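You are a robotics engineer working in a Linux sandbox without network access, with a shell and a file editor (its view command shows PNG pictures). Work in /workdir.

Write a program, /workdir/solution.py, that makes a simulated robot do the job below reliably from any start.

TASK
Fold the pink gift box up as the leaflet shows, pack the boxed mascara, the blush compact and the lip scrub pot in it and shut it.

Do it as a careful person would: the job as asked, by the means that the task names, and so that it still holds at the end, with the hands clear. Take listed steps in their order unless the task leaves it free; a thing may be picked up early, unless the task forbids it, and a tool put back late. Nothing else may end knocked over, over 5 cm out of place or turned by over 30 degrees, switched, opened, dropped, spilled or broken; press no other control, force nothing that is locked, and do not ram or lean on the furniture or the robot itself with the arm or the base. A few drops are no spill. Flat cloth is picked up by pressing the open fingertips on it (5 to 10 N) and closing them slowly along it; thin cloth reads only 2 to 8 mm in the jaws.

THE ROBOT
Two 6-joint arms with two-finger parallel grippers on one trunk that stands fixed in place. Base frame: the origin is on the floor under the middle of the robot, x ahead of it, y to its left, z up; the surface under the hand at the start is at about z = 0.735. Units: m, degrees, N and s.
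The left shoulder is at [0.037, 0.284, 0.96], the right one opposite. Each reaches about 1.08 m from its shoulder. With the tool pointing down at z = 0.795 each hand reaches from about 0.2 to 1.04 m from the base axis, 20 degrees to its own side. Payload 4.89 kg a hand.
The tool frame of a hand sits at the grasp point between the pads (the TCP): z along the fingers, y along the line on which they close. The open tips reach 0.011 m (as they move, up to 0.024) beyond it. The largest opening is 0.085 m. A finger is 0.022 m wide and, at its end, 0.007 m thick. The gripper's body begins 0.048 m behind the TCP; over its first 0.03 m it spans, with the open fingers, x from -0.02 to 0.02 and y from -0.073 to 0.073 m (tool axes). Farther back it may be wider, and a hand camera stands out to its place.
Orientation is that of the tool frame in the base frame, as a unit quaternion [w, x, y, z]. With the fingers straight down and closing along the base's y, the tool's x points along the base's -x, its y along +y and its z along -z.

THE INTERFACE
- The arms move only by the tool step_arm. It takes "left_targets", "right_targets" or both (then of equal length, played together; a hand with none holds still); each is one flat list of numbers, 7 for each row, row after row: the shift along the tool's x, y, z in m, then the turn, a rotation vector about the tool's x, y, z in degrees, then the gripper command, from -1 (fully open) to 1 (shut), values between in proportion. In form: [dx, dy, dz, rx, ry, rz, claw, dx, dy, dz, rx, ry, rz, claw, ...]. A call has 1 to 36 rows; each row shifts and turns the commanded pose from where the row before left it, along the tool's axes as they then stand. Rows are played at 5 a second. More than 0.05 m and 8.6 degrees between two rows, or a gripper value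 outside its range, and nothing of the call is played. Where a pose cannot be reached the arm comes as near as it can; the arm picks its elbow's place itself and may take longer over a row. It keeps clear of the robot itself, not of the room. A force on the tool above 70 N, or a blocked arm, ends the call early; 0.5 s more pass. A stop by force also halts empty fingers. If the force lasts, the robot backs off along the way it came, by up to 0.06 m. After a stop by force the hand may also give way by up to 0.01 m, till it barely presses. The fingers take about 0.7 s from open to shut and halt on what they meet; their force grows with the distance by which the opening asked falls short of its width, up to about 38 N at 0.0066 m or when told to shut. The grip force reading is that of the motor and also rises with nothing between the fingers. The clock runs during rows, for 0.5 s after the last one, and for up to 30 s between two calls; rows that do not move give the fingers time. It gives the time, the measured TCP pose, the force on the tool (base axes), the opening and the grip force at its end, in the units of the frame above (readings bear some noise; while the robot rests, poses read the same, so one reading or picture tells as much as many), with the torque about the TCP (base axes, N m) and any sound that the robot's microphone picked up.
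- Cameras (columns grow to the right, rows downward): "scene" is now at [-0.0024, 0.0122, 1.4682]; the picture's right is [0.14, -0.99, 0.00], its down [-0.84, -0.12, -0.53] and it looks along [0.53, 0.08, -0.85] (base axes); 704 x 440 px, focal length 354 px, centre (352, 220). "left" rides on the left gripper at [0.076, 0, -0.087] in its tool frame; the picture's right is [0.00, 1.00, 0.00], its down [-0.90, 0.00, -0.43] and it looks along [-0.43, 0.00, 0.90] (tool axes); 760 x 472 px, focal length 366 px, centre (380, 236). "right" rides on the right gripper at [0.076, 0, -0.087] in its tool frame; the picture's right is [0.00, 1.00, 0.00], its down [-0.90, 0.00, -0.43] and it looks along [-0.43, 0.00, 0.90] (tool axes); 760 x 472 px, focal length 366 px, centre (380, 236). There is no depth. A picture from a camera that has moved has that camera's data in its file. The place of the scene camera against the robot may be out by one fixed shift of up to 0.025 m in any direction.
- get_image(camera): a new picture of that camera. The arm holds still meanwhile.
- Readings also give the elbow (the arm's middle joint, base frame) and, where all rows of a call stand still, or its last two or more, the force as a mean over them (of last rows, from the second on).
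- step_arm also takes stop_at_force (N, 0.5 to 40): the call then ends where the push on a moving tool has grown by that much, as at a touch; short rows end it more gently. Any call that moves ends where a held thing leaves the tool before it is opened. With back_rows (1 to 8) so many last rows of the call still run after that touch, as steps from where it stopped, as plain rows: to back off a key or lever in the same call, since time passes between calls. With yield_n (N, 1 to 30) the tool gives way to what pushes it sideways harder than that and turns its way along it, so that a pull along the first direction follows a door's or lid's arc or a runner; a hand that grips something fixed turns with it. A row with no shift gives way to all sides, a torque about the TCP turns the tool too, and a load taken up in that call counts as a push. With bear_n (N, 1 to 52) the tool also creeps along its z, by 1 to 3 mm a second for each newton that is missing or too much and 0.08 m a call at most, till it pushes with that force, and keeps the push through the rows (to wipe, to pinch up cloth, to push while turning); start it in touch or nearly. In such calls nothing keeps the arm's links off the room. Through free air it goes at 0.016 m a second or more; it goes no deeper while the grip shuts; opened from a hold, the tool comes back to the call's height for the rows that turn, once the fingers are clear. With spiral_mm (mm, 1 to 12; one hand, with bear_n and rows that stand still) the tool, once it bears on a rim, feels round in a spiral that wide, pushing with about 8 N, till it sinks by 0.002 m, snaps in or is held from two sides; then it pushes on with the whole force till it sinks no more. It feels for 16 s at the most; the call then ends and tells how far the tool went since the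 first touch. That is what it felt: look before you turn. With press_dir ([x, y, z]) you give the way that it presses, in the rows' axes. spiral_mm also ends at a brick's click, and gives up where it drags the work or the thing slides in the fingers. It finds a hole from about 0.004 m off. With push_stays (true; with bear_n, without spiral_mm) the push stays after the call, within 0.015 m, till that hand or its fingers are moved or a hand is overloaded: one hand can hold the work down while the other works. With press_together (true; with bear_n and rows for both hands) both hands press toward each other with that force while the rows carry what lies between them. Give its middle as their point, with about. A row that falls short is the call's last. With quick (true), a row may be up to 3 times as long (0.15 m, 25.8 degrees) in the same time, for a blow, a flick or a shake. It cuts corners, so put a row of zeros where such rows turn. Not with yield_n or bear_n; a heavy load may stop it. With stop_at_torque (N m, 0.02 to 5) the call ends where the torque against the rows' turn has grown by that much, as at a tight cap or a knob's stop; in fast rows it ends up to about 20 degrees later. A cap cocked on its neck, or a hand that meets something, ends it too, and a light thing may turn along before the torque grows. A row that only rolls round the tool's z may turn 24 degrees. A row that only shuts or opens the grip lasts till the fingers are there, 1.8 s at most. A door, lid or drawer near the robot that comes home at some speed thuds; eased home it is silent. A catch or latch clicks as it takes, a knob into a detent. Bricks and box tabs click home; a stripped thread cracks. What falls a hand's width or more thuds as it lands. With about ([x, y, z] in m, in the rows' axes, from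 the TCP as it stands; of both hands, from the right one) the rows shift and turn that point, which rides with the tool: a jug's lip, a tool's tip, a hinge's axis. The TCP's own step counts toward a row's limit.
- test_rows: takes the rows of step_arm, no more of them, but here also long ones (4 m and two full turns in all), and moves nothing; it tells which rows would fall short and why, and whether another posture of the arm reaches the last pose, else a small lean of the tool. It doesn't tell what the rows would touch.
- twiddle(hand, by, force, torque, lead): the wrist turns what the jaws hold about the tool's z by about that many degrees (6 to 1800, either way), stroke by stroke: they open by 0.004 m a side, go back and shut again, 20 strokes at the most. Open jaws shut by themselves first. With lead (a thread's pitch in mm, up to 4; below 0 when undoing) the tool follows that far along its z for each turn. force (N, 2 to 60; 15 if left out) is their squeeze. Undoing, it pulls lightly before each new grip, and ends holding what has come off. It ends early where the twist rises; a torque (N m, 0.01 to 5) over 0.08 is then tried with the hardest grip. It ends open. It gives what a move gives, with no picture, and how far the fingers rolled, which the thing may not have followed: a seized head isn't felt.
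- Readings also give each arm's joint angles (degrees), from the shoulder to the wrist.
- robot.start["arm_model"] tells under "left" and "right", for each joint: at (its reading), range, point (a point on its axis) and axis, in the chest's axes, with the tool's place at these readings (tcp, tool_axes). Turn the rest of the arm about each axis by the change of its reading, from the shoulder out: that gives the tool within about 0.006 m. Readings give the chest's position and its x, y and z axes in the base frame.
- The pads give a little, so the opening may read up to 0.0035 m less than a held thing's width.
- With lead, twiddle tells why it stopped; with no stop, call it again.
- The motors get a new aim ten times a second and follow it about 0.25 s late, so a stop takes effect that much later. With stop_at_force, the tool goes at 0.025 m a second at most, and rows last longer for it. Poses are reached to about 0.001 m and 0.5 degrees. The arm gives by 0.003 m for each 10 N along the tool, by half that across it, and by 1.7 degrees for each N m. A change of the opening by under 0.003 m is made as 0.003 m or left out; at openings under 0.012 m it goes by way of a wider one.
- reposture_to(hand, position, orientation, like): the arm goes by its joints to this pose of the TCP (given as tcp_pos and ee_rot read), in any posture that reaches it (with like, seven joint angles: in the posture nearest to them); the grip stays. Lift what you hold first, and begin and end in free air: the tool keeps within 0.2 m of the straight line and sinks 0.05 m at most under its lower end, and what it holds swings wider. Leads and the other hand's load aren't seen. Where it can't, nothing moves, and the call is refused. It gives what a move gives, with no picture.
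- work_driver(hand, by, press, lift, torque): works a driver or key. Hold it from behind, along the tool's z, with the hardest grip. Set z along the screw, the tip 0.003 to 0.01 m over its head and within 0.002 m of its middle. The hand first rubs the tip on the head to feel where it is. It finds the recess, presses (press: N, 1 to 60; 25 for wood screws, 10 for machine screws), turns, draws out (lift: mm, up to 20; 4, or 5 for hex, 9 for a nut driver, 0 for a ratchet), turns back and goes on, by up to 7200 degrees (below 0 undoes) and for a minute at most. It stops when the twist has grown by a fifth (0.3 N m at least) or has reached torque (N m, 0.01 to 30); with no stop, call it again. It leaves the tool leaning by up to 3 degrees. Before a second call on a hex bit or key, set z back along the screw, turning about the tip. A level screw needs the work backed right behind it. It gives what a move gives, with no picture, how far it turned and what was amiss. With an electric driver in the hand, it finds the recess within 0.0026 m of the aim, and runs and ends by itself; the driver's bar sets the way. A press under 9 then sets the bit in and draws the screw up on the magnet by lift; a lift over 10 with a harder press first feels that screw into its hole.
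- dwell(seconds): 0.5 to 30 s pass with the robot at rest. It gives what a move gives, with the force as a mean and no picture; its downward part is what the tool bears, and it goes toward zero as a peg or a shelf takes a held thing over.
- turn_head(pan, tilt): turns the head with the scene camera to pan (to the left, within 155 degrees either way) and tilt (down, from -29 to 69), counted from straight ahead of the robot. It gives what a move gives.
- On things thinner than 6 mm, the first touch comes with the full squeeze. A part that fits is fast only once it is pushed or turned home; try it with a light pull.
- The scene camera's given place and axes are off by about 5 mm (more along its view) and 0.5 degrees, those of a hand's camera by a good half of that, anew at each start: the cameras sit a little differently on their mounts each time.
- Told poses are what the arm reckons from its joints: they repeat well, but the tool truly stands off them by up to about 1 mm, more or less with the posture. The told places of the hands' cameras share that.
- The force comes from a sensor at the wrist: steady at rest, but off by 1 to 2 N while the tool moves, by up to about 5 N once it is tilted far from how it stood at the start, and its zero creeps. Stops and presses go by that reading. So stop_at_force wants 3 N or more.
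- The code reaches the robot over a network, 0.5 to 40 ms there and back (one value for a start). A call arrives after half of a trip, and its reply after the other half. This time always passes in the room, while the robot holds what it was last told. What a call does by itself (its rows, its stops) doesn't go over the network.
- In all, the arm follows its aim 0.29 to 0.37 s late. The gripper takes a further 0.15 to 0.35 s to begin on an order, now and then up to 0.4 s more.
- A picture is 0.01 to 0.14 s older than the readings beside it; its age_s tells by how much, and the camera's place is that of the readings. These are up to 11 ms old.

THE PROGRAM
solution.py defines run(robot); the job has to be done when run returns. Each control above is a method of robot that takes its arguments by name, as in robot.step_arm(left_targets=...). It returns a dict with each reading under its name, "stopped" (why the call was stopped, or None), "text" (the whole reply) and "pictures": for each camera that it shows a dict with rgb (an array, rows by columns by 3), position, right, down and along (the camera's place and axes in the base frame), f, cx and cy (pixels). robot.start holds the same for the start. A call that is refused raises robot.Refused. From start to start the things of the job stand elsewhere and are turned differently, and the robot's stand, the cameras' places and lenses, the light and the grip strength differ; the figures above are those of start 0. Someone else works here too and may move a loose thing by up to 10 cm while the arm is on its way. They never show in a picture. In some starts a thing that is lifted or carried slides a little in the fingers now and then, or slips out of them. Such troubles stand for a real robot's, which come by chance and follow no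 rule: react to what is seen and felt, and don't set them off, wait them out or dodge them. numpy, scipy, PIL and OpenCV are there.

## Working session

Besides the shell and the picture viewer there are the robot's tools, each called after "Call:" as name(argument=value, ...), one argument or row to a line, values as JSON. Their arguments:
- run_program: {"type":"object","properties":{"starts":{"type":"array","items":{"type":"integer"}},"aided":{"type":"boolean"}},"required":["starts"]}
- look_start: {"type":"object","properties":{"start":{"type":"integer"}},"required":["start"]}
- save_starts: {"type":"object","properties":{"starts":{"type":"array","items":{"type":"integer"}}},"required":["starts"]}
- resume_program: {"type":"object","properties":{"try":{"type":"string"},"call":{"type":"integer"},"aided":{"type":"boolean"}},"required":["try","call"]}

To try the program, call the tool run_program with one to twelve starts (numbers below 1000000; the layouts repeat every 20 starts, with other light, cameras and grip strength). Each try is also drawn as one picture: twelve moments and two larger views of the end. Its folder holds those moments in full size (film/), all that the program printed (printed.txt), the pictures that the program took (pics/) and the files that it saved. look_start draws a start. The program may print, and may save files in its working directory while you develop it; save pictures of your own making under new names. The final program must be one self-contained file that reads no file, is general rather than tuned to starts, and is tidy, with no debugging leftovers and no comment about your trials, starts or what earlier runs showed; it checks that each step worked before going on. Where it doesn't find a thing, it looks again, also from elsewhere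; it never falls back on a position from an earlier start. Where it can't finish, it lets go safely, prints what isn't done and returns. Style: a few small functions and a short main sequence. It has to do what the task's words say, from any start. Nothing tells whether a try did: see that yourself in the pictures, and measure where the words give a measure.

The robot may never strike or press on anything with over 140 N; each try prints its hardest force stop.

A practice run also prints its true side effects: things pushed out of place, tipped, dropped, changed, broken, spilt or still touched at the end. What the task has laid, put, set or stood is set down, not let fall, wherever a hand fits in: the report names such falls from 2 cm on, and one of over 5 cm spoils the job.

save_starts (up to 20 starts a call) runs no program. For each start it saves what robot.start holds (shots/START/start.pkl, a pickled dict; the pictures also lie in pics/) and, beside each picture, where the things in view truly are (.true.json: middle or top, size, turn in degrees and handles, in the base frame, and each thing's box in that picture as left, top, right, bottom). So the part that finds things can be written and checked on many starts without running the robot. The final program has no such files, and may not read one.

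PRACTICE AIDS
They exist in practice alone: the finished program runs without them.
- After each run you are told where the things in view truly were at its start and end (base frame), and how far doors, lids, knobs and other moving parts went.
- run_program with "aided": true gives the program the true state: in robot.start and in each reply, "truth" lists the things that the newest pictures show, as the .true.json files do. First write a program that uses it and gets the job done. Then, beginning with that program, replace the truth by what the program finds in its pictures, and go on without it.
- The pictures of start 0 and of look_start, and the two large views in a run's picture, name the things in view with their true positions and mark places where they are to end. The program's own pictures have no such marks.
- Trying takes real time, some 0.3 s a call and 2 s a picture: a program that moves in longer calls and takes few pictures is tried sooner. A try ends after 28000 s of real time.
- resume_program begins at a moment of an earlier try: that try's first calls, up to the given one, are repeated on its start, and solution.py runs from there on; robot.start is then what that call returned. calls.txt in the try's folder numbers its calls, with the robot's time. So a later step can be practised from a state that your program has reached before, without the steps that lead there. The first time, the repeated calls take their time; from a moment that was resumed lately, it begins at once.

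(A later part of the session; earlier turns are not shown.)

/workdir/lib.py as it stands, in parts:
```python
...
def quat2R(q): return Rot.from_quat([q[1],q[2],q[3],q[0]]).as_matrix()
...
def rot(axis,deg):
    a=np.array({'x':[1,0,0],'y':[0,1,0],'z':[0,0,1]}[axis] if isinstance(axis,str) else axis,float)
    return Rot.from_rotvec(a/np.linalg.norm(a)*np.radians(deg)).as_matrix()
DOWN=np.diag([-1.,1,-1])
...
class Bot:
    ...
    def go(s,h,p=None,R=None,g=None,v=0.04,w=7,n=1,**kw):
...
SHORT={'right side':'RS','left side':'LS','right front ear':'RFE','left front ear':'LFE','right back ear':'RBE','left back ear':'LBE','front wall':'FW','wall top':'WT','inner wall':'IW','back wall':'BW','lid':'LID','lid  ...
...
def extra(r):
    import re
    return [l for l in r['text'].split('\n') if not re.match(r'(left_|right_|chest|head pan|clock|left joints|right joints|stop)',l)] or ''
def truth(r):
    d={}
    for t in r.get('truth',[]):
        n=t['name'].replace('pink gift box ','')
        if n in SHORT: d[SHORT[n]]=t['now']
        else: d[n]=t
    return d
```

```bash
cd /workdir; cat > solution.py <<'E'
import sys; sys.path.insert(0,'/workdir')
from lib import *
def run(robot):
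    b=Bot(robot)
    T={t['name']:t for t in robot.start['truth']}
    B=T['pink gift box']; c=np.array(B['centre']); c[2]=0.735; Rz=rot('z',B['yaw'])
    off=np.array([0,0,0.0235])
    def tip(h,q,R,**kw):
        return b.go(h,c+Rz@np.array(q)-R@(off if h=='left' else [0,0,0.0235]),R,**kw)
    def now(r): return Rz.T@(np.array(r['left_tcp_pos'])+b.R['left']@off-c)
    def pr(tag,r):
        t=truth(r); print(tag,(now(r)*1000).round(1),'F',(Rz.T@r['left_contact_force']).round(1),'LS',t.get('LS'),t.get('LFE'),t['pink gift box']['centre'],t['pink gift box']['tilt'],extra(r))
    Rr=Rz@rot('x',25)@rot('y',20)@DOWN
    tip('left',[-0.15,0,0.15],Rz@DOWN,g=1)
    tip('right',[0.0,-0.04,0.15],Rr,g=1)
    r=tip('right',[0.0,-0.04,0.014],Rr)
    r=robot.step_arm(right_targets=[0,0,0,0,0,0,1]*8,bear_n=25,push_stays=True,press_dir=list(Rr.T@[0,0,-1]))
    robot.get_image(camera='left')
    Rl=Rz@rot('y',-3)@rot('z',-90)@DOWN; g=-1; off=np.array([0,-0.0425,0.0102]); F=8
    tip('left',[-0.14,0.02,0.03],Rl,g=g,n=6)
    r=tip('left',[-0.138,0.02,0.003],Rl)
    r=tip('left',[-0.138,0.02,-0.003],Rl,v=0.0005,stop_at_force=3); pr('touch',r)
    z0=now(r)[2]-0.0003
    r=tip('left',[-0.135,0.02,z0],Rl,v=0.001); pr('near',r)
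    d=list(Rl.T@Rz@[1,0,0])
    r=robot.step_arm(left_targets=[0,0,0,0,0,0,g]*3,bear_n=F,press_dir=d,push_stays=True); pr('bear',r)
    def arc(a): return 0.0495*np.array([-np.cos(np.radians(a)),0,np.sin(np.radians(a))])
    for a in range(0,42,6):
        rows=[]
        for k in (0,3): rows+=list(Rl.T@Rz@(arc(a+k+3)-arc(a+k)))+[0,0,0,g]
        d=list(-Rl.T@Rz@arc(a+3)/0.0495)
        r=robot.step_arm(left_targets=rows,bear_n=F,press_dir=d,push_stays=True); pr('up',r)
        if truth(r)['LS']<2: break
    b.p['left']=np.array(r['left_tcp_pos'])
    r=tip('left',now(r)+[-0.02,0,0],Rl,v=0.003); pr('rel',r)
    for i in range(2): pr('dw',robot.dwell(seconds=3))
    robot.get_image(camera='left')
    if truth(r)['LS']<8: return
    off=np.array([0,0.0065,0.0235])
    tip('left',[-0.16,0.02,0.08],Rl,g=-1,n=6)
    tip('left',[-0.16,0.02,0.08],Rl,g=1,n=6)
    Rl=Rz@rot('y',-25)@rot('z',-90)@DOWN
    tip('left',[-0.16,0.02,0.004],Rl,g=1,n=6)
    for a in [45,60,75,90,105,120,135]:
        for k in range(20,a+1,10):
            pass
        al=np.radians(a)
        path=[np.array([-0.084,0.02,0.0015])+arc(k)*0.7+0.0015*np.array([-np.sin(np.radians(k)),0,-np.cos(np.radians(k))]) for k in list(range(15,a,15))+[a]]
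        for q in path: r=tip('left',q,Rl,v=0.01)
        pr(f'at {a}',r)
        r=tip('left',[-0.15,0.02,0.025],Rl,v=0.01); pr('   rel',r)
        tip('left',[-0.15,0.02,0.006],Rl,v=0.02)
    for i in range(3): pr('dw',robot.dwell(seconds=10))
    robot.get_image(camera='right')
E
```

```text
(no output)
```

Call:
run_program(
  starts=[19],
  aided=true,
)

```text
start 19: the program ran to its end; ended at 34 s after 21 calls; force stops 0; side effects: gift is still touched; picture: runs/010_start19/film.png
truly, at the start (base frame, m): pink gift box middle [0.432, 0.113, 0.736], turned 10.0 degrees; boxed mascara middle [0.445, -0.16, 0.749], turned 102.0 degrees; pink gift box inside top [0.431, 0.114, 0.738], turned 10.0 degrees; blush compact middle [0.522, -0.163, 0.748], turned 85.0 degrees; lip scrub pot middle [0.593, -0.129, 0.749], turned 106.0 degrees; gift box leaflet middle [0.724, 0.186, 0.868], turned -92.0 degrees; pink gift box right back ear middle [0.522, 0.221, 0.736], turned to 0.0 degrees (shut 90.0, open 0.0); pink gift box right side middle [0.539, 0.132, 0.736], turned to -0.0 degrees (shut 90.0, open 0.0); pink gift box back wall middle [0.415, 0.202, 0.736], turned to -0.0 degrees (shut 90.0, open 0.0); pink gift box right lid wing middle [0.496, 0.308, 0.736], turned to 0.0 degrees (shut 90.0, open 0.0); spares tray middle [0.523, -0.151, 0.743], turned 97.0 degrees; pink gift box lid middle [0.4, 0.287, 0.736], turned to -0.0 degrees (shut 90.0, open 0.0); pink gift box right front ear middle [0.555, 0.041, 0.736], turned to -0.0 degrees (shut 90.0, open 0.0); pink gift box front wall middle [0.448, 0.023, 0.736], turned to -0.0 degrees (shut 90.0, open 0.0); pink gift box wall top middle [0.453, -0.005, 0.736], turned to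 -0.0 degrees (shut 90.0, open 0.0); pink gift box inner wall middle [0.458, -0.032, 0.736], turned to 0.0 degrees (shut 90.0, open 0.0)
truly, at the end (base frame, m): pink gift box middle [0.435, 0.114, 0.736], turned 10.0 degrees; boxed mascara middle [0.445, -0.16, 0.749], turned 102.0 degrees; pink gift box inside top [0.434, 0.115, 0.738], turned 10.0 degrees; blush compact middle [0.522, -0.163, 0.748], turned 85.0 degrees; lip scrub pot middle [0.593, -0.129, 0.749], turned 106.0 degrees; pink gift box left side middle [0.328, 0.095, 0.737], turned to 2.2 degrees (shut 90.0, open 0.0); pink gift box front wall middle [0.45, 0.024, 0.737], turned to 0.0 degrees (shut 90.0, open 0.0); pink gift box wall top middle [0.455, -0.004, 0.737], turned to -0.0 degrees (shut 90.0, open 0.0); pink gift box left back ear middle [0.313, 0.185, 0.737], turned to 0.0 degrees (shut 90.0, open 0.0); pink gift box inner wall middle [0.459, -0.031, 0.737], turned to -0.0 degrees (shut 90.0, open 0.0); pink gift box right front ear middle [0.557, 0.041, 0.737], turned to 0.0 degrees (shut 90.0, open 0.0); pink gift box right side middle [0.542, 0.132, 0.737], turned to 0.0 degrees (shut 90.0, open 0.0); pink gift box back wall middle [0.419, 0.204, 0.736], turned to 0.0 degrees (shut 90.0, open 0.0); pink gift box left front ear middle [0.343, 0.004, 0.737], turned to 0.0 degrees (shut 90.0, open 0.0); pink gift box left lid wing middle [0.308, 0.275, 0.737], turned to 0.0 degrees (shut 90.0, open 0.0); pink gift box right back ear middle [0.526, 0.221, 0.737], turned to 0.0 degrees (shut 90.0, open 0.0)
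truly, parts that move: pink gift box right back ear turns from 90 (shut) to 0 (open) degrees: 0 at the start, 0 to 0 on the way, 0 at the end; pink gift box right side turns from 90 (shut) to 0 (open) degrees: -0 at the start, -0 to -0 on the way, 0 at the end; pink gift box back wall turns from 90 (shut) to 0 (open) degrees: -0 at the start, -0 to -0 on the way, 0 at the end; pink gift box right lid wing turns from 90 (shut) to 0 (open) degrees: 0 at the start, 0 to 0 on the way, 0 at the end; pink gift box lid turns from 90 (shut) to 0 (open) degrees: -0 at the start, -0 to -0 on the way, -0 at the end; pink gift box right front ear turns from 90 (shut) to 0 (open) degrees: -0 at the start, -0 to -0 on the way, 0 at the end; pink gift box front wall turns from 90 (shut) to 0 (open) degrees: -0 at the start, -0 to -0 on the way, 0 at the end; pink gift box wall top turns from 90 (shut) to 0 (open) degrees: -0 at the start, -0 to -0 on the way, -0 at the end
  ! in row 8 (left hand): the force on the tool changed by as much as was asked; the commanded p
touch [-137.8   20.3    0.7] F [-0.1 -0.3  0.9] LS 0.0 0.0 [0.432, 0.113, 0.736] 0 
near [-135.1   20.1    0.9] F [-0.2  0.3  0.4] LS 0.0 0.0 [0.432, 0.113, 0.736] 0 
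bear [-132.9   19.5    0.4] F [-4.   0.9  2.4] LS 0.0 0.0 [0.432, 0.113, 0.736] 0 
up [-131.5   20.3    4.5] F [-4.3  0.  -1.9] LS 4.7 0.0 [0.433, 0.113, 0.736] 0 
up [-130.    20.5    9. ] F [-6.6  0.8 -2.2] LS 9.8 0.0 [0.433, 0.113, 0.736] 0 
up [-128.8   20.9   13.2] F [-6.9  1.7 -3. ] LS 14.9 0.0 [0.434, 0.113, 0.736] 0 
up [-123.3   19.9   19.4] F [-0.5 -0.4 -0.2] LS 2.2 0.0 [0.435, 0.113, 0.736] 0 
up [-117.4   19.9   22.8] F [-0.8  0.1 -0.5] LS 2.2 0.0 [0.435, 0.113, 0.736] 0 
up [-111.3   19.7   25.2] F [-0.2 -0.1 -0.4] LS 2.2 0.0 [0.435, 0.113, 0.736] 0 
up [-105.3   19.7   26.4] F [ 0.3  0.  -0.4] LS 2.2 0.0 [0.435, 0.113, 0.736] 0 
rel [-125.4   19.1   26.3] F [ 1.   0.3 -1.2] LS 2.2 0.0 [0.435, 0.114, 0.736] 0 
dw [-125.2   19.2   26.3] F [ 1.1  0.3 -1.1] LS 2.2 0.0 [0.435, 0.114, 0.736] 0 
dw [-125.2   19.2   26.3] F [ 0.9  0.6 -1.3] LS 2.2 0.0 [0.435, 0.114, 0.736] 0
```

```bash
cd /workdir; python3 - <<'E'
s=open('solution.py').read()
s=s.replace("bear_n=25","bear_n=35").replace("F=8","F=13")
s=s.replace("""    for a in range(0,42,6):
        rows=[]
        for k in (0,3): rows+=list(Rl.T@Rz@(arc(a+k+3)-arc(a+k)))+[0,0,0,g]
        d=list(-Rl.T@Rz@arc(a+3)/0.0495)""","""    r=robot.step_arm(left_targets=[0,0,0,0,0,0,g]*3,bear_n=F,press_dir=d,push_stays=True); pr('bear',r)
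    for a in range(0,45,9):
        rows=[]
        for k in (0,3,6): rows+=list(Rl.T@Rz@(arc(a+k+3)-arc(a+k)))+[0,0,0,g]
        d=list(-Rl.T@Rz@arc(a+3)/0.0495)""")
s=s.replace("if truth(r)['LS']<2: break","if truth(r)['LS']<4: break")
open('solution.py','w').write(s)
E
```

```text
(no output)
```

Call:
run_program(
  starts=[19],
  aided=true,
)

```text
start 19: the program ran to its end; ended at 129 s after 83 calls; force stops 0; side effects: gift is still touched; picture: runs/011_start19/film.png
truly, at the start (base frame, m): pink gift box middle [0.432, 0.113, 0.736], turned 10.0 degrees; boxed mascara middle [0.445, -0.16, 0.749], turned 102.0 degrees; pink gift box inside top [0.431, 0.114, 0.738], turned 10.0 degrees; blush compact middle [0.522, -0.163, 0.748], turned 85.0 degrees; lip scrub pot middle [0.593, -0.129, 0.749], turned 106.0 degrees; gift box leaflet middle [0.724, 0.186, 0.868], turned -92.0 degrees; pink gift box right back ear middle [0.522, 0.221, 0.736], turned to 0.0 degrees (shut 90.0, open 0.0); pink gift box right side middle [0.539, 0.132, 0.736], turned to -0.0 degrees (shut 90.0, open 0.0); pink gift box back wall middle [0.415, 0.202, 0.736], turned to -0.0 degrees (shut 90.0, open 0.0); pink gift box right lid wing middle [0.496, 0.308, 0.736], turned to 0.0 degrees (shut 90.0, open 0.0); spares tray middle [0.523, -0.151, 0.743], turned 97.0 degrees; pink gift box lid middle [0.4, 0.287, 0.736], turned to -0.0 degrees (shut 90.0, open 0.0); pink gift box right front ear middle [0.555, 0.041, 0.736], turned to -0.0 degrees (shut 90.0, open 0.0); pink gift box front wall middle [0.448, 0.023, 0.736], turned to -0.0 degrees (shut 90.0, open 0.0); pink gift box wall top middle [0.453, -0.005, 0.736], turned to -0.0 degrees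 (shut 90.0, open 0.0); pink gift box inner wall middle [0.458, -0.032, 0.736], turned to 0.0 degrees (shut 90.0, open 0.0)
truly, at the end (base frame, m): pink gift box middle [0.44, 0.115, 0.736], turned 8.0 degrees; boxed mascara middle [0.445, -0.16, 0.749], turned 102.0 degrees; pink gift box inside top [0.44, 0.116, 0.738], turned 8.0 degrees; blush compact middle [0.522, -0.163, 0.748], turned 85.0 degrees; lip scrub pot middle [0.593, -0.129, 0.749], turned 106.0 degrees; pink gift box front wall middle [0.453, 0.024, 0.737], turned to 0.0 degrees (shut 90.0, open 0.0); pink gift box wall top middle [0.457, -0.003, 0.737], turned to -0.0 degrees (shut 90.0, open 0.0); pink gift box left side middle [0.345, 0.101, 0.758], turned to 60.1 degrees (shut 90.0, open 0.0); pink gift box inner wall middle [0.46, -0.031, 0.737], turned to -0.0 degrees (shut 90.0, open 0.0); pink gift box left back ear middle [0.332, 0.191, 0.758], turned to 0.0 degrees (shut 90.0, open 0.0); pink gift box left front ear middle [0.358, 0.01, 0.758], turned to 0.0 degrees (shut 90.0, open 0.0); pink gift box right front ear middle [0.56, 0.038, 0.737], turned to 0.0 degrees (shut 90.0, open 0.0); pink gift box right side middle [0.548, 0.13, 0.737], turned to 0.0 degrees (shut 90.0, open 0.0); pink gift box back wall middle [0.427, 0.205, 0.736], turned to 0.0 degrees (shut 90.0, open 0.0); pink gift box right back ear middle [0.535, 0.219, 0.737], turned to 0.0 degrees (shut 90.0, open 0.0); pink gift box left lid wing middle [0.318, 0.279, 0.737], turned to 0.0 degrees (shut 90.0, open 0.0)
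truly, parts that move: pink gift box right back ear turns from 90 (shut) to 0 (open) degrees: 0 at the start, 0 to 0 on the way, 0 at the end; pink gift box right side turns from 90 (shut) to 0 (open) degrees: -0 at the start, -0 to -0 on the way, 0 at the end; pink gift box back wall turns from 90 (shut) to 0 (open) degrees: -0 at the start, -0 to -0 on the way, 0 at the end; pink gift box right lid wing turns from 90 (shut) to 0 (open) degrees: 0 at the start, 0 to 0 on the way, 0 at the end; pink gift box lid turns from 90 (shut) to 0 (open) degrees: -0 at the start, -0 to -0 on the way, -0 at the end; pink gift box right front ear turns from 90 (shut) to 0 (open) degrees: -0 at the start, -0 to -0 on the way, 0 at the end; pink gift box front wall turns from 90 (shut) to 0 (open) degrees: -0 at the start, -0 to -0 on the way, 0 at the end; pink gift box wall top turns from 90 (shut) to 0 (open) degrees: -0 at the start, -0 to -0 on the way, -0 at the end
eft hand): the force on the tool changed by as much as was asked; the commanded p
touch [-138.1   20.4    0.8] F [ 0.6 -0.2  0.5] LS 0.0 0.0 [0.432, 0.113, 0.736] 0 
near [-135.7   20.     0.7] F [-1.1  0.1  2.5] LS 0.0 0.0 [0.432, 0.113, 0.736] 0 
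bear [-131.8   19.8    0.1] F [-6.7  0.5  3.3] LS -0.0 0.0 [0.433, 0.113, 0.736] 0 
bear [-129.6   20.3    0.1] F [-10.3   1.3   1.3] LS 0.0 0.0 [0.434, 0.113, 0.736] 0 
up [-128.2   21.1    6.6] F [-10.7   1.8  -1.2] LS 7.6 0.0 [0.435, 0.114, 0.736] 0 
up [-125.5   21.3   14.2] F [-12.5   4.3  -0.3] LS 16.5 0.0 [0.436, 0.114, 0.736] 0 
up [-122.1   21.3   21.6] F [-11.1   3.9   2.1] LS 26.3 0.0 [0.436, 0.114, 0.736] 0 
up [-117.3   21.3   29. ] F [-12.2   3.3   3.7] LS 36.6 0.0 [0.436, 0.114, 0.736] 0 
up [-111.9   21.4   34.9] F [-11.9   6.3   6. ] LS 46.1 0.0 [0.436, 0.114, 0.736] 0 
rel [-127.9   19.7   34.2] F [ 0.5 -0.2 -0.1] LS 18.2 0.0 [0.436, 0.114, 0.736] 0 
dw [-127.8   19.8   34.2] F [ 0.5 -0.1  0. ] LS 18.2 0.0 [0.437, 0.114, 0.736] 0 
dw [-127.8   19.8   34.2] F [ 0.5 -0.1  0. ] LS 18.2 0.0 [0.437, 0.114, 0.736] 0 
at 45 [-107.6   18.9   23.5] F [-3.5  0.5  0.2] LS 49.6 0.0 [0.441, 0.114, 0.736] 0 
   rel [-146.1   19.1   23.3] F [ 1.1  0.  -0.1] LS 21.3 0.0 [0.441, 0.114, 0.736] 0 
at 60 [-99.6  18.3  29.2] F [-2.4 -1.7 -1.3] LS 61.0 0.0 [0.441, 0.114, 0.736] 0 
   rel [-146.3   19.    23.5] F [ 1.5 -0.3 -0.2] LS 27.5 0.0 [0.441, 0.114, 0.736] 0 
at 75 [-91.6  18.8  32.7] F [-2.2 -0.9 -2.1] LS 71.5 0.0 [0.441, 0.114, 0.736] 0 
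   rel [-146.7   19.3   23.5] F [ 0.8 -0.   0. ] LS 33.2 0.0 [0.441, 0.114, 0.736] 0 
at 90 [-83.2  19.3  34.9] F [-2.5  0.   0.1] LS 82.6 0.0 [0.441, 0.114, 0.736] 0 
   rel [-147.    19.    23.5] F [ 1.2  0.6 -0.4] LS 39.2 0.0 [0.441, 0.114, 0.736] 0 
at 105 [-74.1  18.7  35.3] F [-2.9  0.   0.2] LS 95.0 0.0 [0.441, 0.114, 0.736] 0 
   rel [-147.6   18.8   23.8] F [ 0.6  0.4 -0.4] LS 45.7 0.0 [0.441, 0.114, 0.736] 0 
at 120 [-65.7  18.2  32.1] F [-2.2 -1.1  2. ] LS 107.6 0.0 [0.441, 0.114, 0.736] 0 
   rel [-146.9   18.9   23.5] F [1.1 0.2 0. ] LS 52.6 0.0 [0.441, 0.114, 0.736] 0 
at 135 [-59.2  18.6  27.8] F [-1.4  0.8  4.3] LS 121.1 0.0 [0.44, 0.114, 0.736] 0 
   rel [-147.8   18.7   23.5] F [0.3 0.1 0.2] LS 60.2 0.0 [0.44, 0.114, 0.736] 0 
dw [-147.8   18.9    5.2] F [0.3 0.7 0.7] LS 60.2 0.0 [0.44, 0.114, 0.736] 0 
dw [-147.8   18.9    5.2] F [0.4 1.  0.6] LS 60.1 0.0 [0.44, 0.115, 0.736] 0 
dw [-147.8   18.9    5.2] F [0.5 0.6 0.7] LS 60.1 0.0 [0.44, 0.115, 0.736] 0
```

```bash
cd /workdir
cat > dev.py <<'E'
import numpy as np, re
from scipy.spatial.transform import Rotation as Rot
from lib import rot,quat2R,DOWN,truth,extra,SHORT
np.set_printoptions(precision=4,suppress=True,linewidth=200)
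TABLE=0.735
def claw(w): return float(np.clip(1-2*w/0.085,-1,1))
def tipz(w): return 0.0235-0.0572+np.sqrt(0.0575**2-(w/2-0.0057)**2)
def unit(v): v=np.array(v,float); return v/np.linalg.norm(v)
def cs(a): return np.cos(np.radians(a)),np.sin(np.radians(a))
class Frame:
    def __init__(s,xy,yaw): s.o=np.array([xy[0],xy[1],TABLE]); s.yaw=yaw; s.R=rot('z',yaw)
    def w(s,q): return s.o+s.R@np.array(q,float)
    def l(s,p): return s.R.T@(np.array(p)-s.o)
FLAT={'pink gift box':(0,0),'right side':(0.1087,0),'left side':(-0.1087,0),'front wall':(0,-0.0912),'back wall':(0,0.0911),'lid':(0,0.1773),'inner wall':(0,-0.1467)}
PIV={'right side':(0.084,0),'left side':(-0.084,0),'front wall':(0,-0.0666),'back wall':(0,0.0666)}
def true_frame(r):
    A=[];B=[]
    T={t['name'].replace('pink gift box ',''):t for t in r['truth']}
    b=T['pink gift box']; A.append((0,0)); B.append(b['centre'][:2])
    for n,q in PIV.items():
        if n in T: A.append(q); B.append(T[n]['pivot'][:2])
    for n,q in FLAT.items():
        if n in T and 'now' in T[n] and abs(T[n]['centre'][2]-0.7365)<0.001: A.append(q); B.append(T[n]['centre'][:2])
    A=np.array(A)@[1,1j];B=np.array(B)@[1,1j]
    z=np.sum(np.conj(A-A.mean())*(B-B.mean()))+0.01*np.exp(1j*np.radians(b['yaw'])); z/=abs(z); o=B.mean()-z*A.mean()
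    return Frame((o.real,o.imag),np.degrees(np.angle(z)))
class Hand:
    def __init__(s,robot,name,log):
        s.r=robot; s.n=name; s.log=log; s.sync(robot.start); s.w=float(np.clip(robot.start[name+'_gripper_width'],0,0.085))
        if s.w>0.084: s.w=0.085
        if s.w<0.002: s.w=0
    def sync(s,r=None):
        r=r or s.log['last']; s.p=np.array(r[s.n+'_tcp_pos']); s.R=quat2R(r[s.n+'_ee_rot'])
    def tip(s,F):
        r=s.log['last']; return F.l(np.array(r[s.n+'_tcp_pos'])+quat2R(r[s.n+'_ee_rot'])[:,2]*tipz(s.w))
    def force(s,F): return F.R.T@s.log['last'][s.n+'_contact_force']
    def call(s,rows,**kw):
        for i in range(0,len(rows),36):
            r=s.r.step_arm(**{s.n+'_targets':[float(x) for row in rows[i:i+36] for x in row]},**kw); s.log['last']=r; s.log['n']+=1
            if r['stopped'] and 'as much as was asked' not in r['stopped']: print('  !',s.n,r['stopped'][:200])
            if extra(r): print('  >',s.n,str(extra(r))[:300])
            if r['stopped']: s.sync(r); break
        return r
    def path(s,F,pts,R=None,w=None,v=0.04,turn=8,**kw):
        """pts: tip places in F, or (place,R,w)."""
        rows=[]
        for q in pts:
            Rq,wq=R,w
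            if len(q)==3 and np.ndim(q[0]): q,Rq,wq=q
            R1=s.R if Rq is None else F.R@Rq; w1=s.w if wq is None else wq
            t0=s.p+s.R[:,2]*tipz(s.w); t1=F.w(q); rv=Rot.from_matrix(s.R.T@R1).as_rotvec(); w0=s.w
            N=int(max(1,np.ceil(np.linalg.norm(t1-t0)/v),np.ceil(np.degrees(np.linalg.norm(rv))/turn),np.ceil(abs(w1-w0)/0.025)))
            for i in range(1,N+1):
                Rn=s.R@Rot.from_rotvec(rv/N).as_matrix(); s.w=w0+(w1-w0)*i/N
                pn=t0+(t1-t0)*i/N-Rn[:,2]*tipz(s.w)
                rows.append([*(s.R.T@(pn-s.p)),*np.degrees(rv/N),claw(s.w)]); s.p,s.R=pn,Rn
        return s.call(rows,**kw)
    def go(s,F,q,R=None,w=None,**kw): return s.path(F,[q],R,w,**kw)
    def shift(s,F,d,**kw): return s.go(F,F.l(s.p+s.R[:,2]*tipz(s.w))+d,**kw)
    def bear(s,F,d,force,steps=((0,0,0),)*3):
        rows=[[*(s.R.T@F.R@np.array(q,float)),0,0,0,claw(s.w)] for q in steps]
        r=s.call(rows,bear_n=force,press_dir=[float(x) for x in s.R.T@F.R@unit(d)],push_stays=True)
        s.p=np.array(r[s.n+'_tcp_pos']); return r
def pose(cam,*tilts):
    """Fingers down, camera toward the heading cam (deg), then leaning by (heading,deg) pairs."""
    R=rot('z',cam-180)@DOWN
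    for h,a in tilts: c,s=cs(h); R=rot([-s,c,0],a)@R
    return R
def setup(robot):
    log={'last':robot.start,'n':0}
    return Hand(robot,'left',log),Hand(robot,'right',log),log
def show(tag,h,F,keys=''):
    t=truth(h.log['last']); b=t.get('pink gift box')
    s=' '.join(f"{k}={t[k]:.0f}" for k in keys.split() if k in t)
    bx=''
    if b: G=true_frame(h.log['last']); bx=f"box{(F.l(G.o)[:2]*1000).round(1)} {G.yaw-F.yaw:.1f} t{b['tilt']}"
    print(f"#{h.log['n']} {tag}",(h.tip(F)*1000).round(1),'F',h.force(F).round(1),s,bx)
def snap(h,cam=None):
    r=h.r.get_image(camera=cam or h.n); h.log['n']+=1
    if 'truth' in r: h.log['last']=dict(h.log['last'],truth=r['truth'])
    return r['pictures'][cam or h.n]
E
cat > ops.py <<'E'
from dev import *
Z=np.array([0,0,1.])
def hold(h,F,q,R,w,force):
    h.path(F,[[q[0],q[1],0.09]],R,w)
    h.go(F,[q[0],q[1],0.012],v=0.03)
    h.bear(F,-Z,force,[(0,0,0)]*6)
def release(h,F,up=0.08):
    h.shift(F,[0,0,0.02],v=0.01); h.sync(); h.shift(F,[0,0,up])
def pry(h,F,hinge,out,length,R,top=36,force=13,keys=''):
    """hinge: point on the crease, out: unit vector toward the free edge."""
    hinge=np.array(hinge,float); out=np.array(out,float)
    start=hinge+out*(length+0.0065+0.005)
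    h.path(F,[start+Z*0.08],R,0); h.go(F,start+Z*0.012,v=0.03)
    h.go(F,start-Z*0.002,v=0.0007,stop_at_force=3); show('touch',h,F,keys)
    h.shift(F,-out*0.004-Z*0.0003,v=0.001)
    for i in range(3):
        h.bear(F,-out,force); show('bear',h,F,keys)
        if h.force(F)@out>0.65*force: break
    arc=lambda a: length*(out*cs(a)[0]+Z*cs(a)[1])
    for a in range(0,top,12):
        h.bear(F,-arc(a+4),force,[arc(a+k+3)-arc(a+k) for k in range(0,12,3)]); show('up',h,F,keys)
    h.shift(F,out*0.025,v=0.006); h.sync(); show('off',h,F,keys)
E
cat > solution.py <<'E'
import sys; sys.path.insert(0,'/workdir')
from ops import *
def run(robot):
    L,R,log=setup(robot); F=true_frame(robot.start)
    hold(L,F,[0,0.02],pose(90,(90,25)),0.03,35); snap(L); show('hold',L,F)
    for sx,k in((-1,'LS'),(1,'RS')):
        out=np.array([sx,0,0.]); RR=pose(-90,(-90,22))
        pry(R,F,[sx*0.084,0.0,0],out,0.0495,RR,keys=k); snap(R)
        F=true_frame(log['last'])
        def at(a,y,r=0.038):
            c,s=cs(a); n=out*s-Z*c
            return np.array([sx*0.084,y,0.0015])+r*(out*c+Z*s)+n*0.0015+out*0.0065*np.sign(s*c*0+90-a+45)*1+Z*0.003*(a>90)
        R.path(F,[[sx*0.15,-0.02,0.03],[sx*0.15,-0.02,0.008]],pose(-90,(-90,22)))
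        R.path(F,[at(a,-0.03) for a in (15,30,45,60,75,90)],v=0.008); show('90',R,F,k)
        for a in (110,130,150,160,170,178):
            c,s=cs(a)
            q=np.array([sx*0.084,-0.03,0.0015])+0.03*(out*c+Z*s)+(out*s-Z*c)*0.0015+out*0.0065+Z*0.003
            R.go(F,q,v=0.005,stop_at_force=25); show(a,R,F,k)
        R.path(F,[[sx*0.06,-0.03,0.04],[sx*0.11,-0.03,0.055],[sx*0.11,-0.03,0.09]],v=0.015); snap(R); show('rel',R,F,k)
E
```

```text
(no output)
```

Call:
run_program(
  starts=[19],
  aided=true,
)

```text
start 19: the program ran to its end; ended at 68 s after 46 calls; force stops 0; side effects: gift is still touched; picture: runs/012_start19/film.png
truly, at the start (base frame, m): pink gift box middle [0.432, 0.113, 0.736], turned 10.0 degrees; boxed mascara middle [0.445, -0.16, 0.749], turned 102.0 degrees; pink gift box inside top [0.431, 0.114, 0.738], turned 10.0 degrees; blush compact middle [0.522, -0.163, 0.748], turned 85.0 degrees; lip scrub pot middle [0.593, -0.129, 0.749], turned 106.0 degrees; gift box leaflet middle [0.724, 0.186, 0.868], turned -92.0 degrees; pink gift box right back ear middle [0.522, 0.221, 0.736], turned to 0.0 degrees (shut 90.0, open 0.0); pink gift box right side middle [0.539, 0.132, 0.736], turned to -0.0 degrees (shut 90.0, open 0.0); pink gift box back wall middle [0.415, 0.202, 0.736], turned to -0.0 degrees (shut 90.0, open 0.0); pink gift box right lid wing middle [0.496, 0.308, 0.736], turned to 0.0 degrees (shut 90.0, open 0.0); spares tray middle [0.523, -0.151, 0.743], turned 97.0 degrees; pink gift box lid middle [0.4, 0.287, 0.736], turned to -0.0 degrees (shut 90.0, open 0.0); pink gift box right front ear middle [0.555, 0.041, 0.736], turned to -0.0 degrees (shut 90.0, open 0.0); pink gift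 box front wall middle [0.448, 0.023, 0.736], turned to -0.0 degrees (shut 90.0, open 0.0); pink gift box wall top middle [0.453, -0.005, 0.736], turned to -0.0 degrees (shut 90.0, open 0.0); pink gift box inner wall middle [0.458, -0.032, 0.736], turned to 0.0 degrees (shut 90.0, open 0.0)
truly, at the end (base frame, m): pink gift box middle [0.442, 0.115, 0.736], turned 14.0 degrees; boxed mascara middle [0.445, -0.16, 0.749], turned 102.0 degrees; pink gift box inside top [0.441, 0.116, 0.738], turned 14.0 degrees; blush compact middle [0.522, -0.163, 0.748], turned 85.0 degrees; lip scrub pot middle [0.593, -0.129, 0.749], turned 106.0 degrees; pink gift box back wall middle [0.42, 0.203, 0.737], turned to 0.0 degrees (shut 90.0, open 0.0); pink gift box left side middle [0.337, 0.088, 0.742], turned to 12.7 degrees (shut 90.0, open 0.0); pink gift box right side middle [0.547, 0.141, 0.736], turned to 0.0 degrees (shut 90.0, open 0.0); pink gift box left back ear middle [0.315, 0.177, 0.742], turned to 0.0 degrees (shut 90.0, open 0.0); pink gift box right front ear middle [0.569, 0.051, 0.737], turned to 0.1 degrees (shut 90.0, open 0.0); pink gift box front wall middle [0.464, 0.026, 0.737], turned to 0.1 degrees (shut 90.0, open 0.0); pink gift box right back ear middle [0.525, 0.229, 0.737], turned to 0.1 degrees (shut 90.0, open 0.0); pink gift box lid middle [0.399, 0.287, 0.737], turned to -0.0 degrees (shut 90.0, open 0.0); pink gift box wall top middle [0.471, -0.001, 0.737], turned to -0.0 degrees (shut 90.0, open 0.0); pink gift box left front ear middle [0.359, -0.001, 0.742], turned to 0.0 degrees (shut 90.0, open 0.0); pink gift box left lid wing middle [0.303, 0.266, 0.737], turned to -0.0 degrees (shut 90.0, open 0.0)
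truly, parts that move: pink gift box right back ear turns from 90 (shut) to 0 (open) degrees: 0 at the start, 0 to 0.1 on the way, 0.1 at the end; pink gift box right side turns from 90 (shut) to 0 (open) degrees: -0 at the start, -0 to 0.4 on the way, 0 at the end; pink gift box back wall turns from 90 (shut) to 0 (open) degrees: -0 at the start, -0 to -0 on the way, 0 at the end; pink gift box right lid wing turns from 90 (shut) to 0 (open) degrees: 0 at the start, 0 to 0 on the way, 0 at the end; pink gift box lid turns from 90 (shut) to 0 (open) degrees: -0 at the start, -0 to -0 on the way, -0 at the end; pink gift box right front ear turns from 90 (shut) to 0 (open) degrees: -0 at the start, -0 to 0.1 on the way, 0.1 at the end; pink gift box front wall turns from 90 (shut) to 0 (open) degrees: -0 at the start, -0 to 0.1 on the way, 0.1 at the end; pink gift box wall top turns from 90 (shut) to 0 (open) degrees: -0 at the start, -0 to -0 on the way, -0 at the end
#4 hold [ 0.6 20.8  7. ] F [-2.7  0.6 34.1]  box[0.  0.2] -0.0 t0
#7 touch [-145.9    0.5    4.9] F [ 1.3  0.9 -0.9] LS=0 box[0.  0.2] -0.0 t0
#9 bear [-137.     0.6    4.8] F [-13.3  -0.1   5.3] LS=-0 box[0.2 0.2] -0.0 t0
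#10 up [-135.     0.2   13.6] F [-9.9 -0.2 -0.9] LS=11 box[1.4 0.3] 0.1 t0
#11 up [-129.9   -0.1   22.4] F [-9.6  0.3 -0.1] LS=22 box[2.6 0.4] 0.5 t0
#12 up [-123.9    0.4   32.4] F [-12.7  -0.1   4.5] LS=35 box[3.1 0.4] 0.4 t0
#13 off [-144.3    0.4   32.5] F [ 1.6  0.5 -0.4] LS=12 box[3.1 0.4] 0.4 t0
#16 90 [-92.  -29.7  38.8] F [ 0.6  0.7 -0.6] LS=13 box[ 7.2 -0. ] 3.2 t0
#17 110 [-81.3 -29.4  33.1] F [0.9 0.4 0.1] LS=13 box[ 7.2 -0. ] 3.2 t0
#18 130 [-71.9 -29.9  28.3] F [ 1.4  1.5 -0.9] LS=13 box[ 7.2 -0. ] 3.2 t0
#19 150 [-65.1 -29.8  20.2] F [ 0.6  1.  -0.4] LS=13 box[ 7.2 -0. ] 3.2 t0
#20 160 [-62.3 -29.7  15.3] F [ 1.   0.4 -0.3] LS=13 box[ 7.2 -0.1] 3.2 t0
#21 170 [-60.8 -29.8  11. ] F [ 0.8  0.7 -0.7] LS=13 box[ 7.2 -0.1] 3.2 t0
#22 178 [-60.6 -30.1   7.5] F [-0.2  1.1  2.2] LS=13 box[ 7.2 -0.1] 3.2 t0
#24 rel [-109.5  -30.2   89.8] F [ 1.4  1.  -1.5] LS=13 box[ 7.2 -0.2] 3.2 t0
#27 touch [146.3   0.7   6.5] F [ 5.1  1.  -1. ] RS=0 box[ 7.2 -0.3] 3.3 t0
#29 bear [137.    0.1   7.4] F [4.  0.9 3.9] RS=-0 box[ 7.2 -0.3] 3.3 t0
#30 bear [132.7   0.5   7.4] F [4.1 0.7 3.4] RS=-0 box[ 7.2 -0.3] 3.3 t0
#31 bear [127.1   0.5   7.5] F [4.1 1.3 3. ] RS=-0 box[ 7.2 -0.3] 3.3 t0
#32 up [117.8   0.9  16.2] F [ 1.4  1.4 -0.4] RS=0 box[ 7.2 -0.3] 3.2 t0
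#33 up [100.8   0.6  22.3] F [ 1.3  0.8 -1. ] RS=0 box[ 7.2 -0.3] 3.2 t0
#34 up [80.6  0.3 23.1] F [ 1.3  0.9 -0.8] RS=0 box[ 7.2 -0.3] 3.2 t0
#35 off [104.7   0.7  22.2] F [ 0.8  0.8 -1.1] RS=0 box[ 7.2 -0.3] 3.2 t0
#38 90 [ 93.  -30.4  40. ] F [ 1.3  1.4 -0.7] RS=0 box[0. 0.] 0.0 t0
#39 110 [ 81.8 -30.1  34.2] F [ 2.   0.9 -0.2] RS=0 box[0. 0.] 0.0 t0
#40 130 [ 73.  -30.3  29.6] F [ 0.8  0.8 -0.7] RS=0 box[0. 0.] 0.0 t0
#41 150 [ 65.7 -31.   21.8] F [ 1.7  0.7 -0.7] RS=0 box[0. 0.] 0.0 t0
#42 160 [ 63.2 -30.5  17. ] F [ 1.7  1.2 -0.5] RS=0 box[0. 0.] 0.0 t0
#43 170 [ 61.4 -30.2  12.5] F [ 1.4  1.  -0.7] RS=0 box[0. 0.] 0.0 t0
#44 178 [ 61.1 -30.2   7.8] F [ 1.8  0.7 -0.6] RS=0 box[0. 0.] 0.0 t0
#46 rel [109.7 -30.8  91.4] F [ 2.1  0.7 -1.2] RS=0 box[0. 0.] 0.0 t0
```

```bash
cd /workdir; cat >> ops.py <<'E'
def low(R):
    """height of the tip's middle over its lowest corner, closed fingers"""
    return abs(R[2,0])*0.011+abs(R[2,1])*0.0065
def fold_over(h,F,hinge,out,length,R,keys='',side=np.zeros(3),angles=(110,130,150,160,170,178),r=0.03):
    hinge=np.array(hinge,float); out=np.array(out,float); z0=low(R)+0.001; k=length/0.0495
    P=lambda x,z,y=0: hinge+out*x+Z*(z+z0)+side*y
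    h.path(F,[P(length+0.02,0.03),P(length+0.016,0.0)],R,0,v=0.015)
    h.path(F,[P(0.045*k+0.0125,0.001),P(0.038*k+0.0125,0.016*k),P(0.025*k+0.0125,0.027*k,0.5),P(0.008+0.0125,0.03*k,1),P(0.0125,0.03*k,1)],v=0.005); show('90',h,F,keys)
    for a in angles:
        c,s=cs(a)
        h.go(F,P(r*c+0.0015*s+0.0065,0.0005+r*s-0.0015*c,1),v=0.005); show(a,h,F,keys)
    h.path(F,[P(-0.015,0.03,1),P(0.025,0.05,1),P(0.025,0.085,1)],v=0.012); show('rel',h,F,keys)
E
cat > solution.py <<'E'
import sys; sys.path.insert(0,'/workdir')
from ops import *
def run(robot):
    L,R,log=setup(robot); F=true_frame(robot.start)
    hold(L,F,[0,0.02],pose(90,(90,25)),0.03,35); snap(L); show('hold',L,F)
    for sx,k in((-1,'LS'),(1,'RS')):
        out=np.array([sx,0,0.]); RR=pose(-90,(-90,22))
        F=true_frame(log['last'])
        pry(R,F,[sx*0.084,0.01,0],out,0.0495,RR,keys=k,top=60); snap(R)
        F=true_frame(log['last'])
        fold_over(R,F,[sx*0.084,0.0,0],out,0.0495,RR,k,side=np.array([0,-0.03,0]))
    snap(R)
E
```

```text
(no output)
```

Call:
run_program(
  starts=[19],
  aided=true,
)

```text
start 19: the program ran to its end; ended at 75 s after 47 calls; force stops 0; side effects: gift is still touched; picture: runs/013_start19/film.png
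truly, at the start (base frame, m): pink gift box middle [0.432, 0.113, 0.736], turned 10.0 degrees; boxed mascara middle [0.445, -0.16, 0.749], turned 102.0 degrees; pink gift box inside top [0.431, 0.114, 0.738], turned 10.0 degrees; blush compact middle [0.522, -0.163, 0.748], turned 85.0 degrees; lip scrub pot middle [0.593, -0.129, 0.749], turned 106.0 degrees; gift box leaflet middle [0.724, 0.186, 0.868], turned -92.0 degrees; pink gift box right back ear middle [0.522, 0.221, 0.736], turned to 0.0 degrees (shut 90.0, open 0.0); pink gift box right side middle [0.539, 0.132, 0.736], turned to -0.0 degrees (shut 90.0, open 0.0); pink gift box back wall middle [0.415, 0.202, 0.736], turned to -0.0 degrees (shut 90.0, open 0.0); pink gift box right lid wing middle [0.496, 0.308, 0.736], turned to 0.0 degrees (shut 90.0, open 0.0); spares tray middle [0.523, -0.151, 0.743], turned 97.0 degrees; pink gift box lid middle [0.4, 0.287, 0.736], turned to -0.0 degrees (shut 90.0, open 0.0); pink gift box right front ear middle [0.555, 0.041, 0.736], turned to -0.0 degrees (shut 90.0, open 0.0); pink gift box front wall middle [0.448, 0.023, 0.736], turned to -0.0 degrees (shut 90.0, open 0.0); pink gift box wall top middle [0.453, -0.005, 0.736], turned to -0.0 degrees (shut 90.0, open 0.0); pink gift box inner wall middle [0.458, -0.032, 0.736], turned to 0.0 degrees (shut 90.0, open 0.0)
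truly, at the end (base frame, m): pink gift box middle [0.434, 0.113, 0.736], turned 10.0 degrees; boxed mascara middle [0.445, -0.16, 0.749], turned 102.0 degrees; pink gift box inside top [0.434, 0.115, 0.738], turned 10.0 degrees; blush compact middle [0.522, -0.163, 0.748], turned 85.0 degrees; lip scrub pot middle [0.593, -0.129, 0.749], turned 106.0 degrees; pink gift box back wall middle [0.418, 0.203, 0.737], turned to 0.0 degrees (shut 90.0, open 0.0); pink gift box left side middle [0.348, 0.098, 0.761], turned to 82.5 degrees (shut 90.0, open 0.0); pink gift box right side middle [0.521, 0.129, 0.761], turned to 80.8 degrees (shut 90.0, open 0.0); pink gift box right front ear middle [0.545, 0.041, 0.759], turned to -15.4 degrees (shut 90.0, open 0.0); pink gift box right back ear middle [0.512, 0.219, 0.759], turned to -15.4 degrees (shut 90.0, open 0.0); pink gift box left back ear middle [0.319, 0.18, 0.759], turned to -31.7 degrees (shut 90.0, open 0.0); pink gift box front wall middle [0.451, 0.023, 0.737], turned to 0.0 degrees (shut 90.0, open 0.0); pink gift box lid middle [0.402, 0.288, 0.737], turned to -0.1 degrees (shut 90.0, open 0.0); pink gift box wall top middle [0.456, -0.004, 0.737], turned to -0.0 degrees (shut 90.0, open 0.0); pink gift box left front ear middle [0.349, 0.008, 0.759], turned to -31.7 degrees (shut 90.0, open 0.0); pink gift box inner wall middle [0.461, -0.031, 0.737], turned to -0.0 degrees (shut 90.0, open 0.0)
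truly, parts that move: pink gift box right back ear turns from 90 (shut) to 0 (open) degrees: 0 at the start, -32.6 to 0 on the way, -15.4 at the end; pink gift box right side turns from 90 (shut) to 0 (open) degrees: -0 at the start, -0 to 148.6 on the way, 80.8 at the end; pink gift box back wall turns from 90 (shut) to 0 (open) degrees: -0 at the start, -0 to 0.1 on the way, 0 at the end; pink gift box right lid wing turns from 90 (shut) to 0 (open) degrees: 0 at the start, 0 to 0 on the way, 0 at the end; pink gift box lid turns from 90 (shut) to 0 (open) degrees: -0 at the start, -0.1 to -0 on the way, -0.1 at the end; pink gift box right front ear turns from 90 (shut) to 0 (open) degrees: -0 at the start, -32.7 to -0 on the way, -15.4 at the end; pink gift box front wall turns from 90 (shut) to 0 (open) degrees: -0 at the start, -0 to -0 on the way, 0 at the end; pink gift box wall top turns from 90 (shut) to 0 (open) degrees: -0 at the start, -0 to -0 on the way, -0 at the end
#4 hold [ 0.4 20.3  6.4] F [-3.4  0.3 32.7]  box[0.2 0.2] -0.0 t0
#7 touch [-145.2    9.8    4.8] F [ 1.5  1.  -0.6] LS=0 box[ 0.3 -0. ] -0.0 t0
#9 bear [-137.    10.4    4.8] F [-11.9   1.3   4.6] LS=-0 box[ 0.4 -0.1] 0.0 t0
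#10 up [-134.8    9.9   13.1] F [-10.9   1.2  -0.3] LS=10 box[1.4 0.1] 0.2 t0
#11 up [-130.1   10.    23.3] F [-10.4   1.    0.3] LS=23 box[2.2 0. ] 0.3 t0
#12 up [-124.4    9.9   33.1] F [-11.6   1.4   3.5] LS=36 box[2.4 0.1] 0.3 t0
#13 up [-116.3    9.9   41.6] F [-10.1  -0.    7.3] LS=50 box[2.5 0.2] 0.3 t0
#14 up [-105.9   10.1   48.7] F [-7.4  0.7  9.3] LS=64 box[2.6 0.1] 0.2 t0
#15 off [-128.8   10.6   45.3] F [ 1.4  0.8 -0.7] LS=29 box[2.7 0.1] 0.2 t0
#18 90 [-97.7 -30.4  35.8] F [-1.3  2.1  0.5] LS=90 box[ 0.1 -0. ] -0.0 t0
#19 110 [-82.9 -30.7  34.3] F [-2.4  2.3 -1.4] LS=110 box[ 0.2 -0. ] -0.1 t0
#20 130 [-73.8 -30.2  30.4] F [-2.1  0.9  0. ] LS=125 box[ 0.2 -0. ] -0.1 t0
#21 150 [-67.1 -30.3  24.7] F [-5.9  1.4  7.3] LS=139 box[ 0.2 -0. ] -0.1 t0
#22 160 [-65.2 -30.3  22.6] F [-8.1  0.4 11.5] LS=143 box[ 0.2 -0. ] -0.1 t0
#23 170 [-63.6 -30.5  20.5] F [-11.   -0.1  20.7] LS=148 box[ 0.2 -0. ] -0.1 t0
#24 178 [-61.8 -30.6  17.9] F [-6.7  0.9 21.3] LS=155 box[ 0.2 -0. ] -0.1 t0
#25 rel [-108.7  -30.6   90.2] F [ 1.4  1.1 -1. ] LS=82 box[ 0.2 -0. ] -0.1 t0
#28 touch [144.9  10.7   4.6] F [0.9 0.9 0.9] RS=0 box[0. 0.] 0.0 t0
#30 bear [138.3  10.8   4.7] F [ 9.2  1.5 -1.1] RS=0 box[0. 0.] 0.0 t0
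#31 up [136.5  10.6  14.8] F [12.   1.1 -1.6] RS=12 box[-0.1 -0.1] -0.1 t0
#32 up [131.7  10.6  25.2] F [11.6  1.1  0.1] RS=26 box[-0.5 -0.2] -0.1 t0
#33 up [125.5  10.5  34.8] F [11.9  0.6  2.5] RS=39 box[-0.6 -0.1] -0.0 t0
#34 up [118.   10.4  42.6] F [10.7  0.3  5.4] RS=52 box[-0.6 -0.1] -0.0 t0
#35 up [107.4  10.6  48.6] F [ 8.4 -0.5  8.1] RS=66 box[-0.5 -0.1] 0.0 t0
#36 off [129.2  10.9  43.1] F [ 0.9  0.7 -0.9] RS=31 box[-0.6 -0.1] -0.0 t0
#39 90 [ 97.3 -29.5  36.2] F [ 4.1  3.1 -0.6] RS=91 box[0.1 0. ] 0.0 t0
#40 110 [ 82.3 -29.6  34.6] F [ 4.6  2.  -1.1] RS=112 box[0.1 0. ] 0.0 t0
#41 130 [ 73.  -29.9  30.4] F [ 4.5 -0.2 -0.9] RS=127 box[0.1 0. ] 0.0 t0
#42 150 [ 67.7 -30.   26.2] F [6.4 0.5 6.9] RS=137 box[0.1 0. ] 0.0 t0
#43 160 [ 65.4 -30.   24. ] F [ 7.2  0.2 11.4] RS=142 box[0.1 0. ] 0.0 t0
#44 170 [ 64.5 -29.8  22.4] F [ 5.9  0.  18.2] RS=145 box[0.1 0. ] 0.0 t0
#45 178 [ 63.7 -29.7  20.9] F [ 3.6 -0.4 23.9] RS=149 box[0.1 0. ] 0.0 t0
#46 rel [108.3 -29.9  91.3] F [ 1.5  1.6 -0.9] RS=81 box[0.1 0. ] 0.0 t0
```

```bash
cd /workdir; cat > solution.py <<'E'
import sys; sys.path.insert(0,'/workdir')
from ops import *
def run(robot):
    L,R,log=setup(robot); snap(L); F=true_frame(log['last'])
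    sx=1;k='RS RFE RBE LS LFE'; out=np.array([sx,0,0.]); RR=pose(-90,(-90,22))
    fold_over(R,F,[sx*0.084,0.0,0],out,0.0495,RR,k,side=np.array([0,-0.03,0]),angles=(120,))
    hinge=np.array([0.084,-0.03,0]); z0=low(RR)+0.001; r=0.03
    P=lambda x,z: hinge+out*x+Z*(z+z0)
    def at(a): c,s=cs(a); return P(r*c+0.0015*s+0.0065,0.0005+r*s-0.0015*c)
    for a,t in [(120,0),(120,0),(120,5),(120,30),(120,60),(135,0),(135,30),(145,0),(145,30)]:
        R.path(F,[P(0.05,0.02),at(60)+out*0.006,at(90),at(a)],v=0.01); show(f'{a} {t}',R,F,k)
        while t>0: log['last']=robot.dwell(seconds=min(t,30)); t-=30
        R.path(F,[at(90),P(0.05,0.02)],v=0.01); show('   rel',R,F,k)
E
```

```text
(no output)
```

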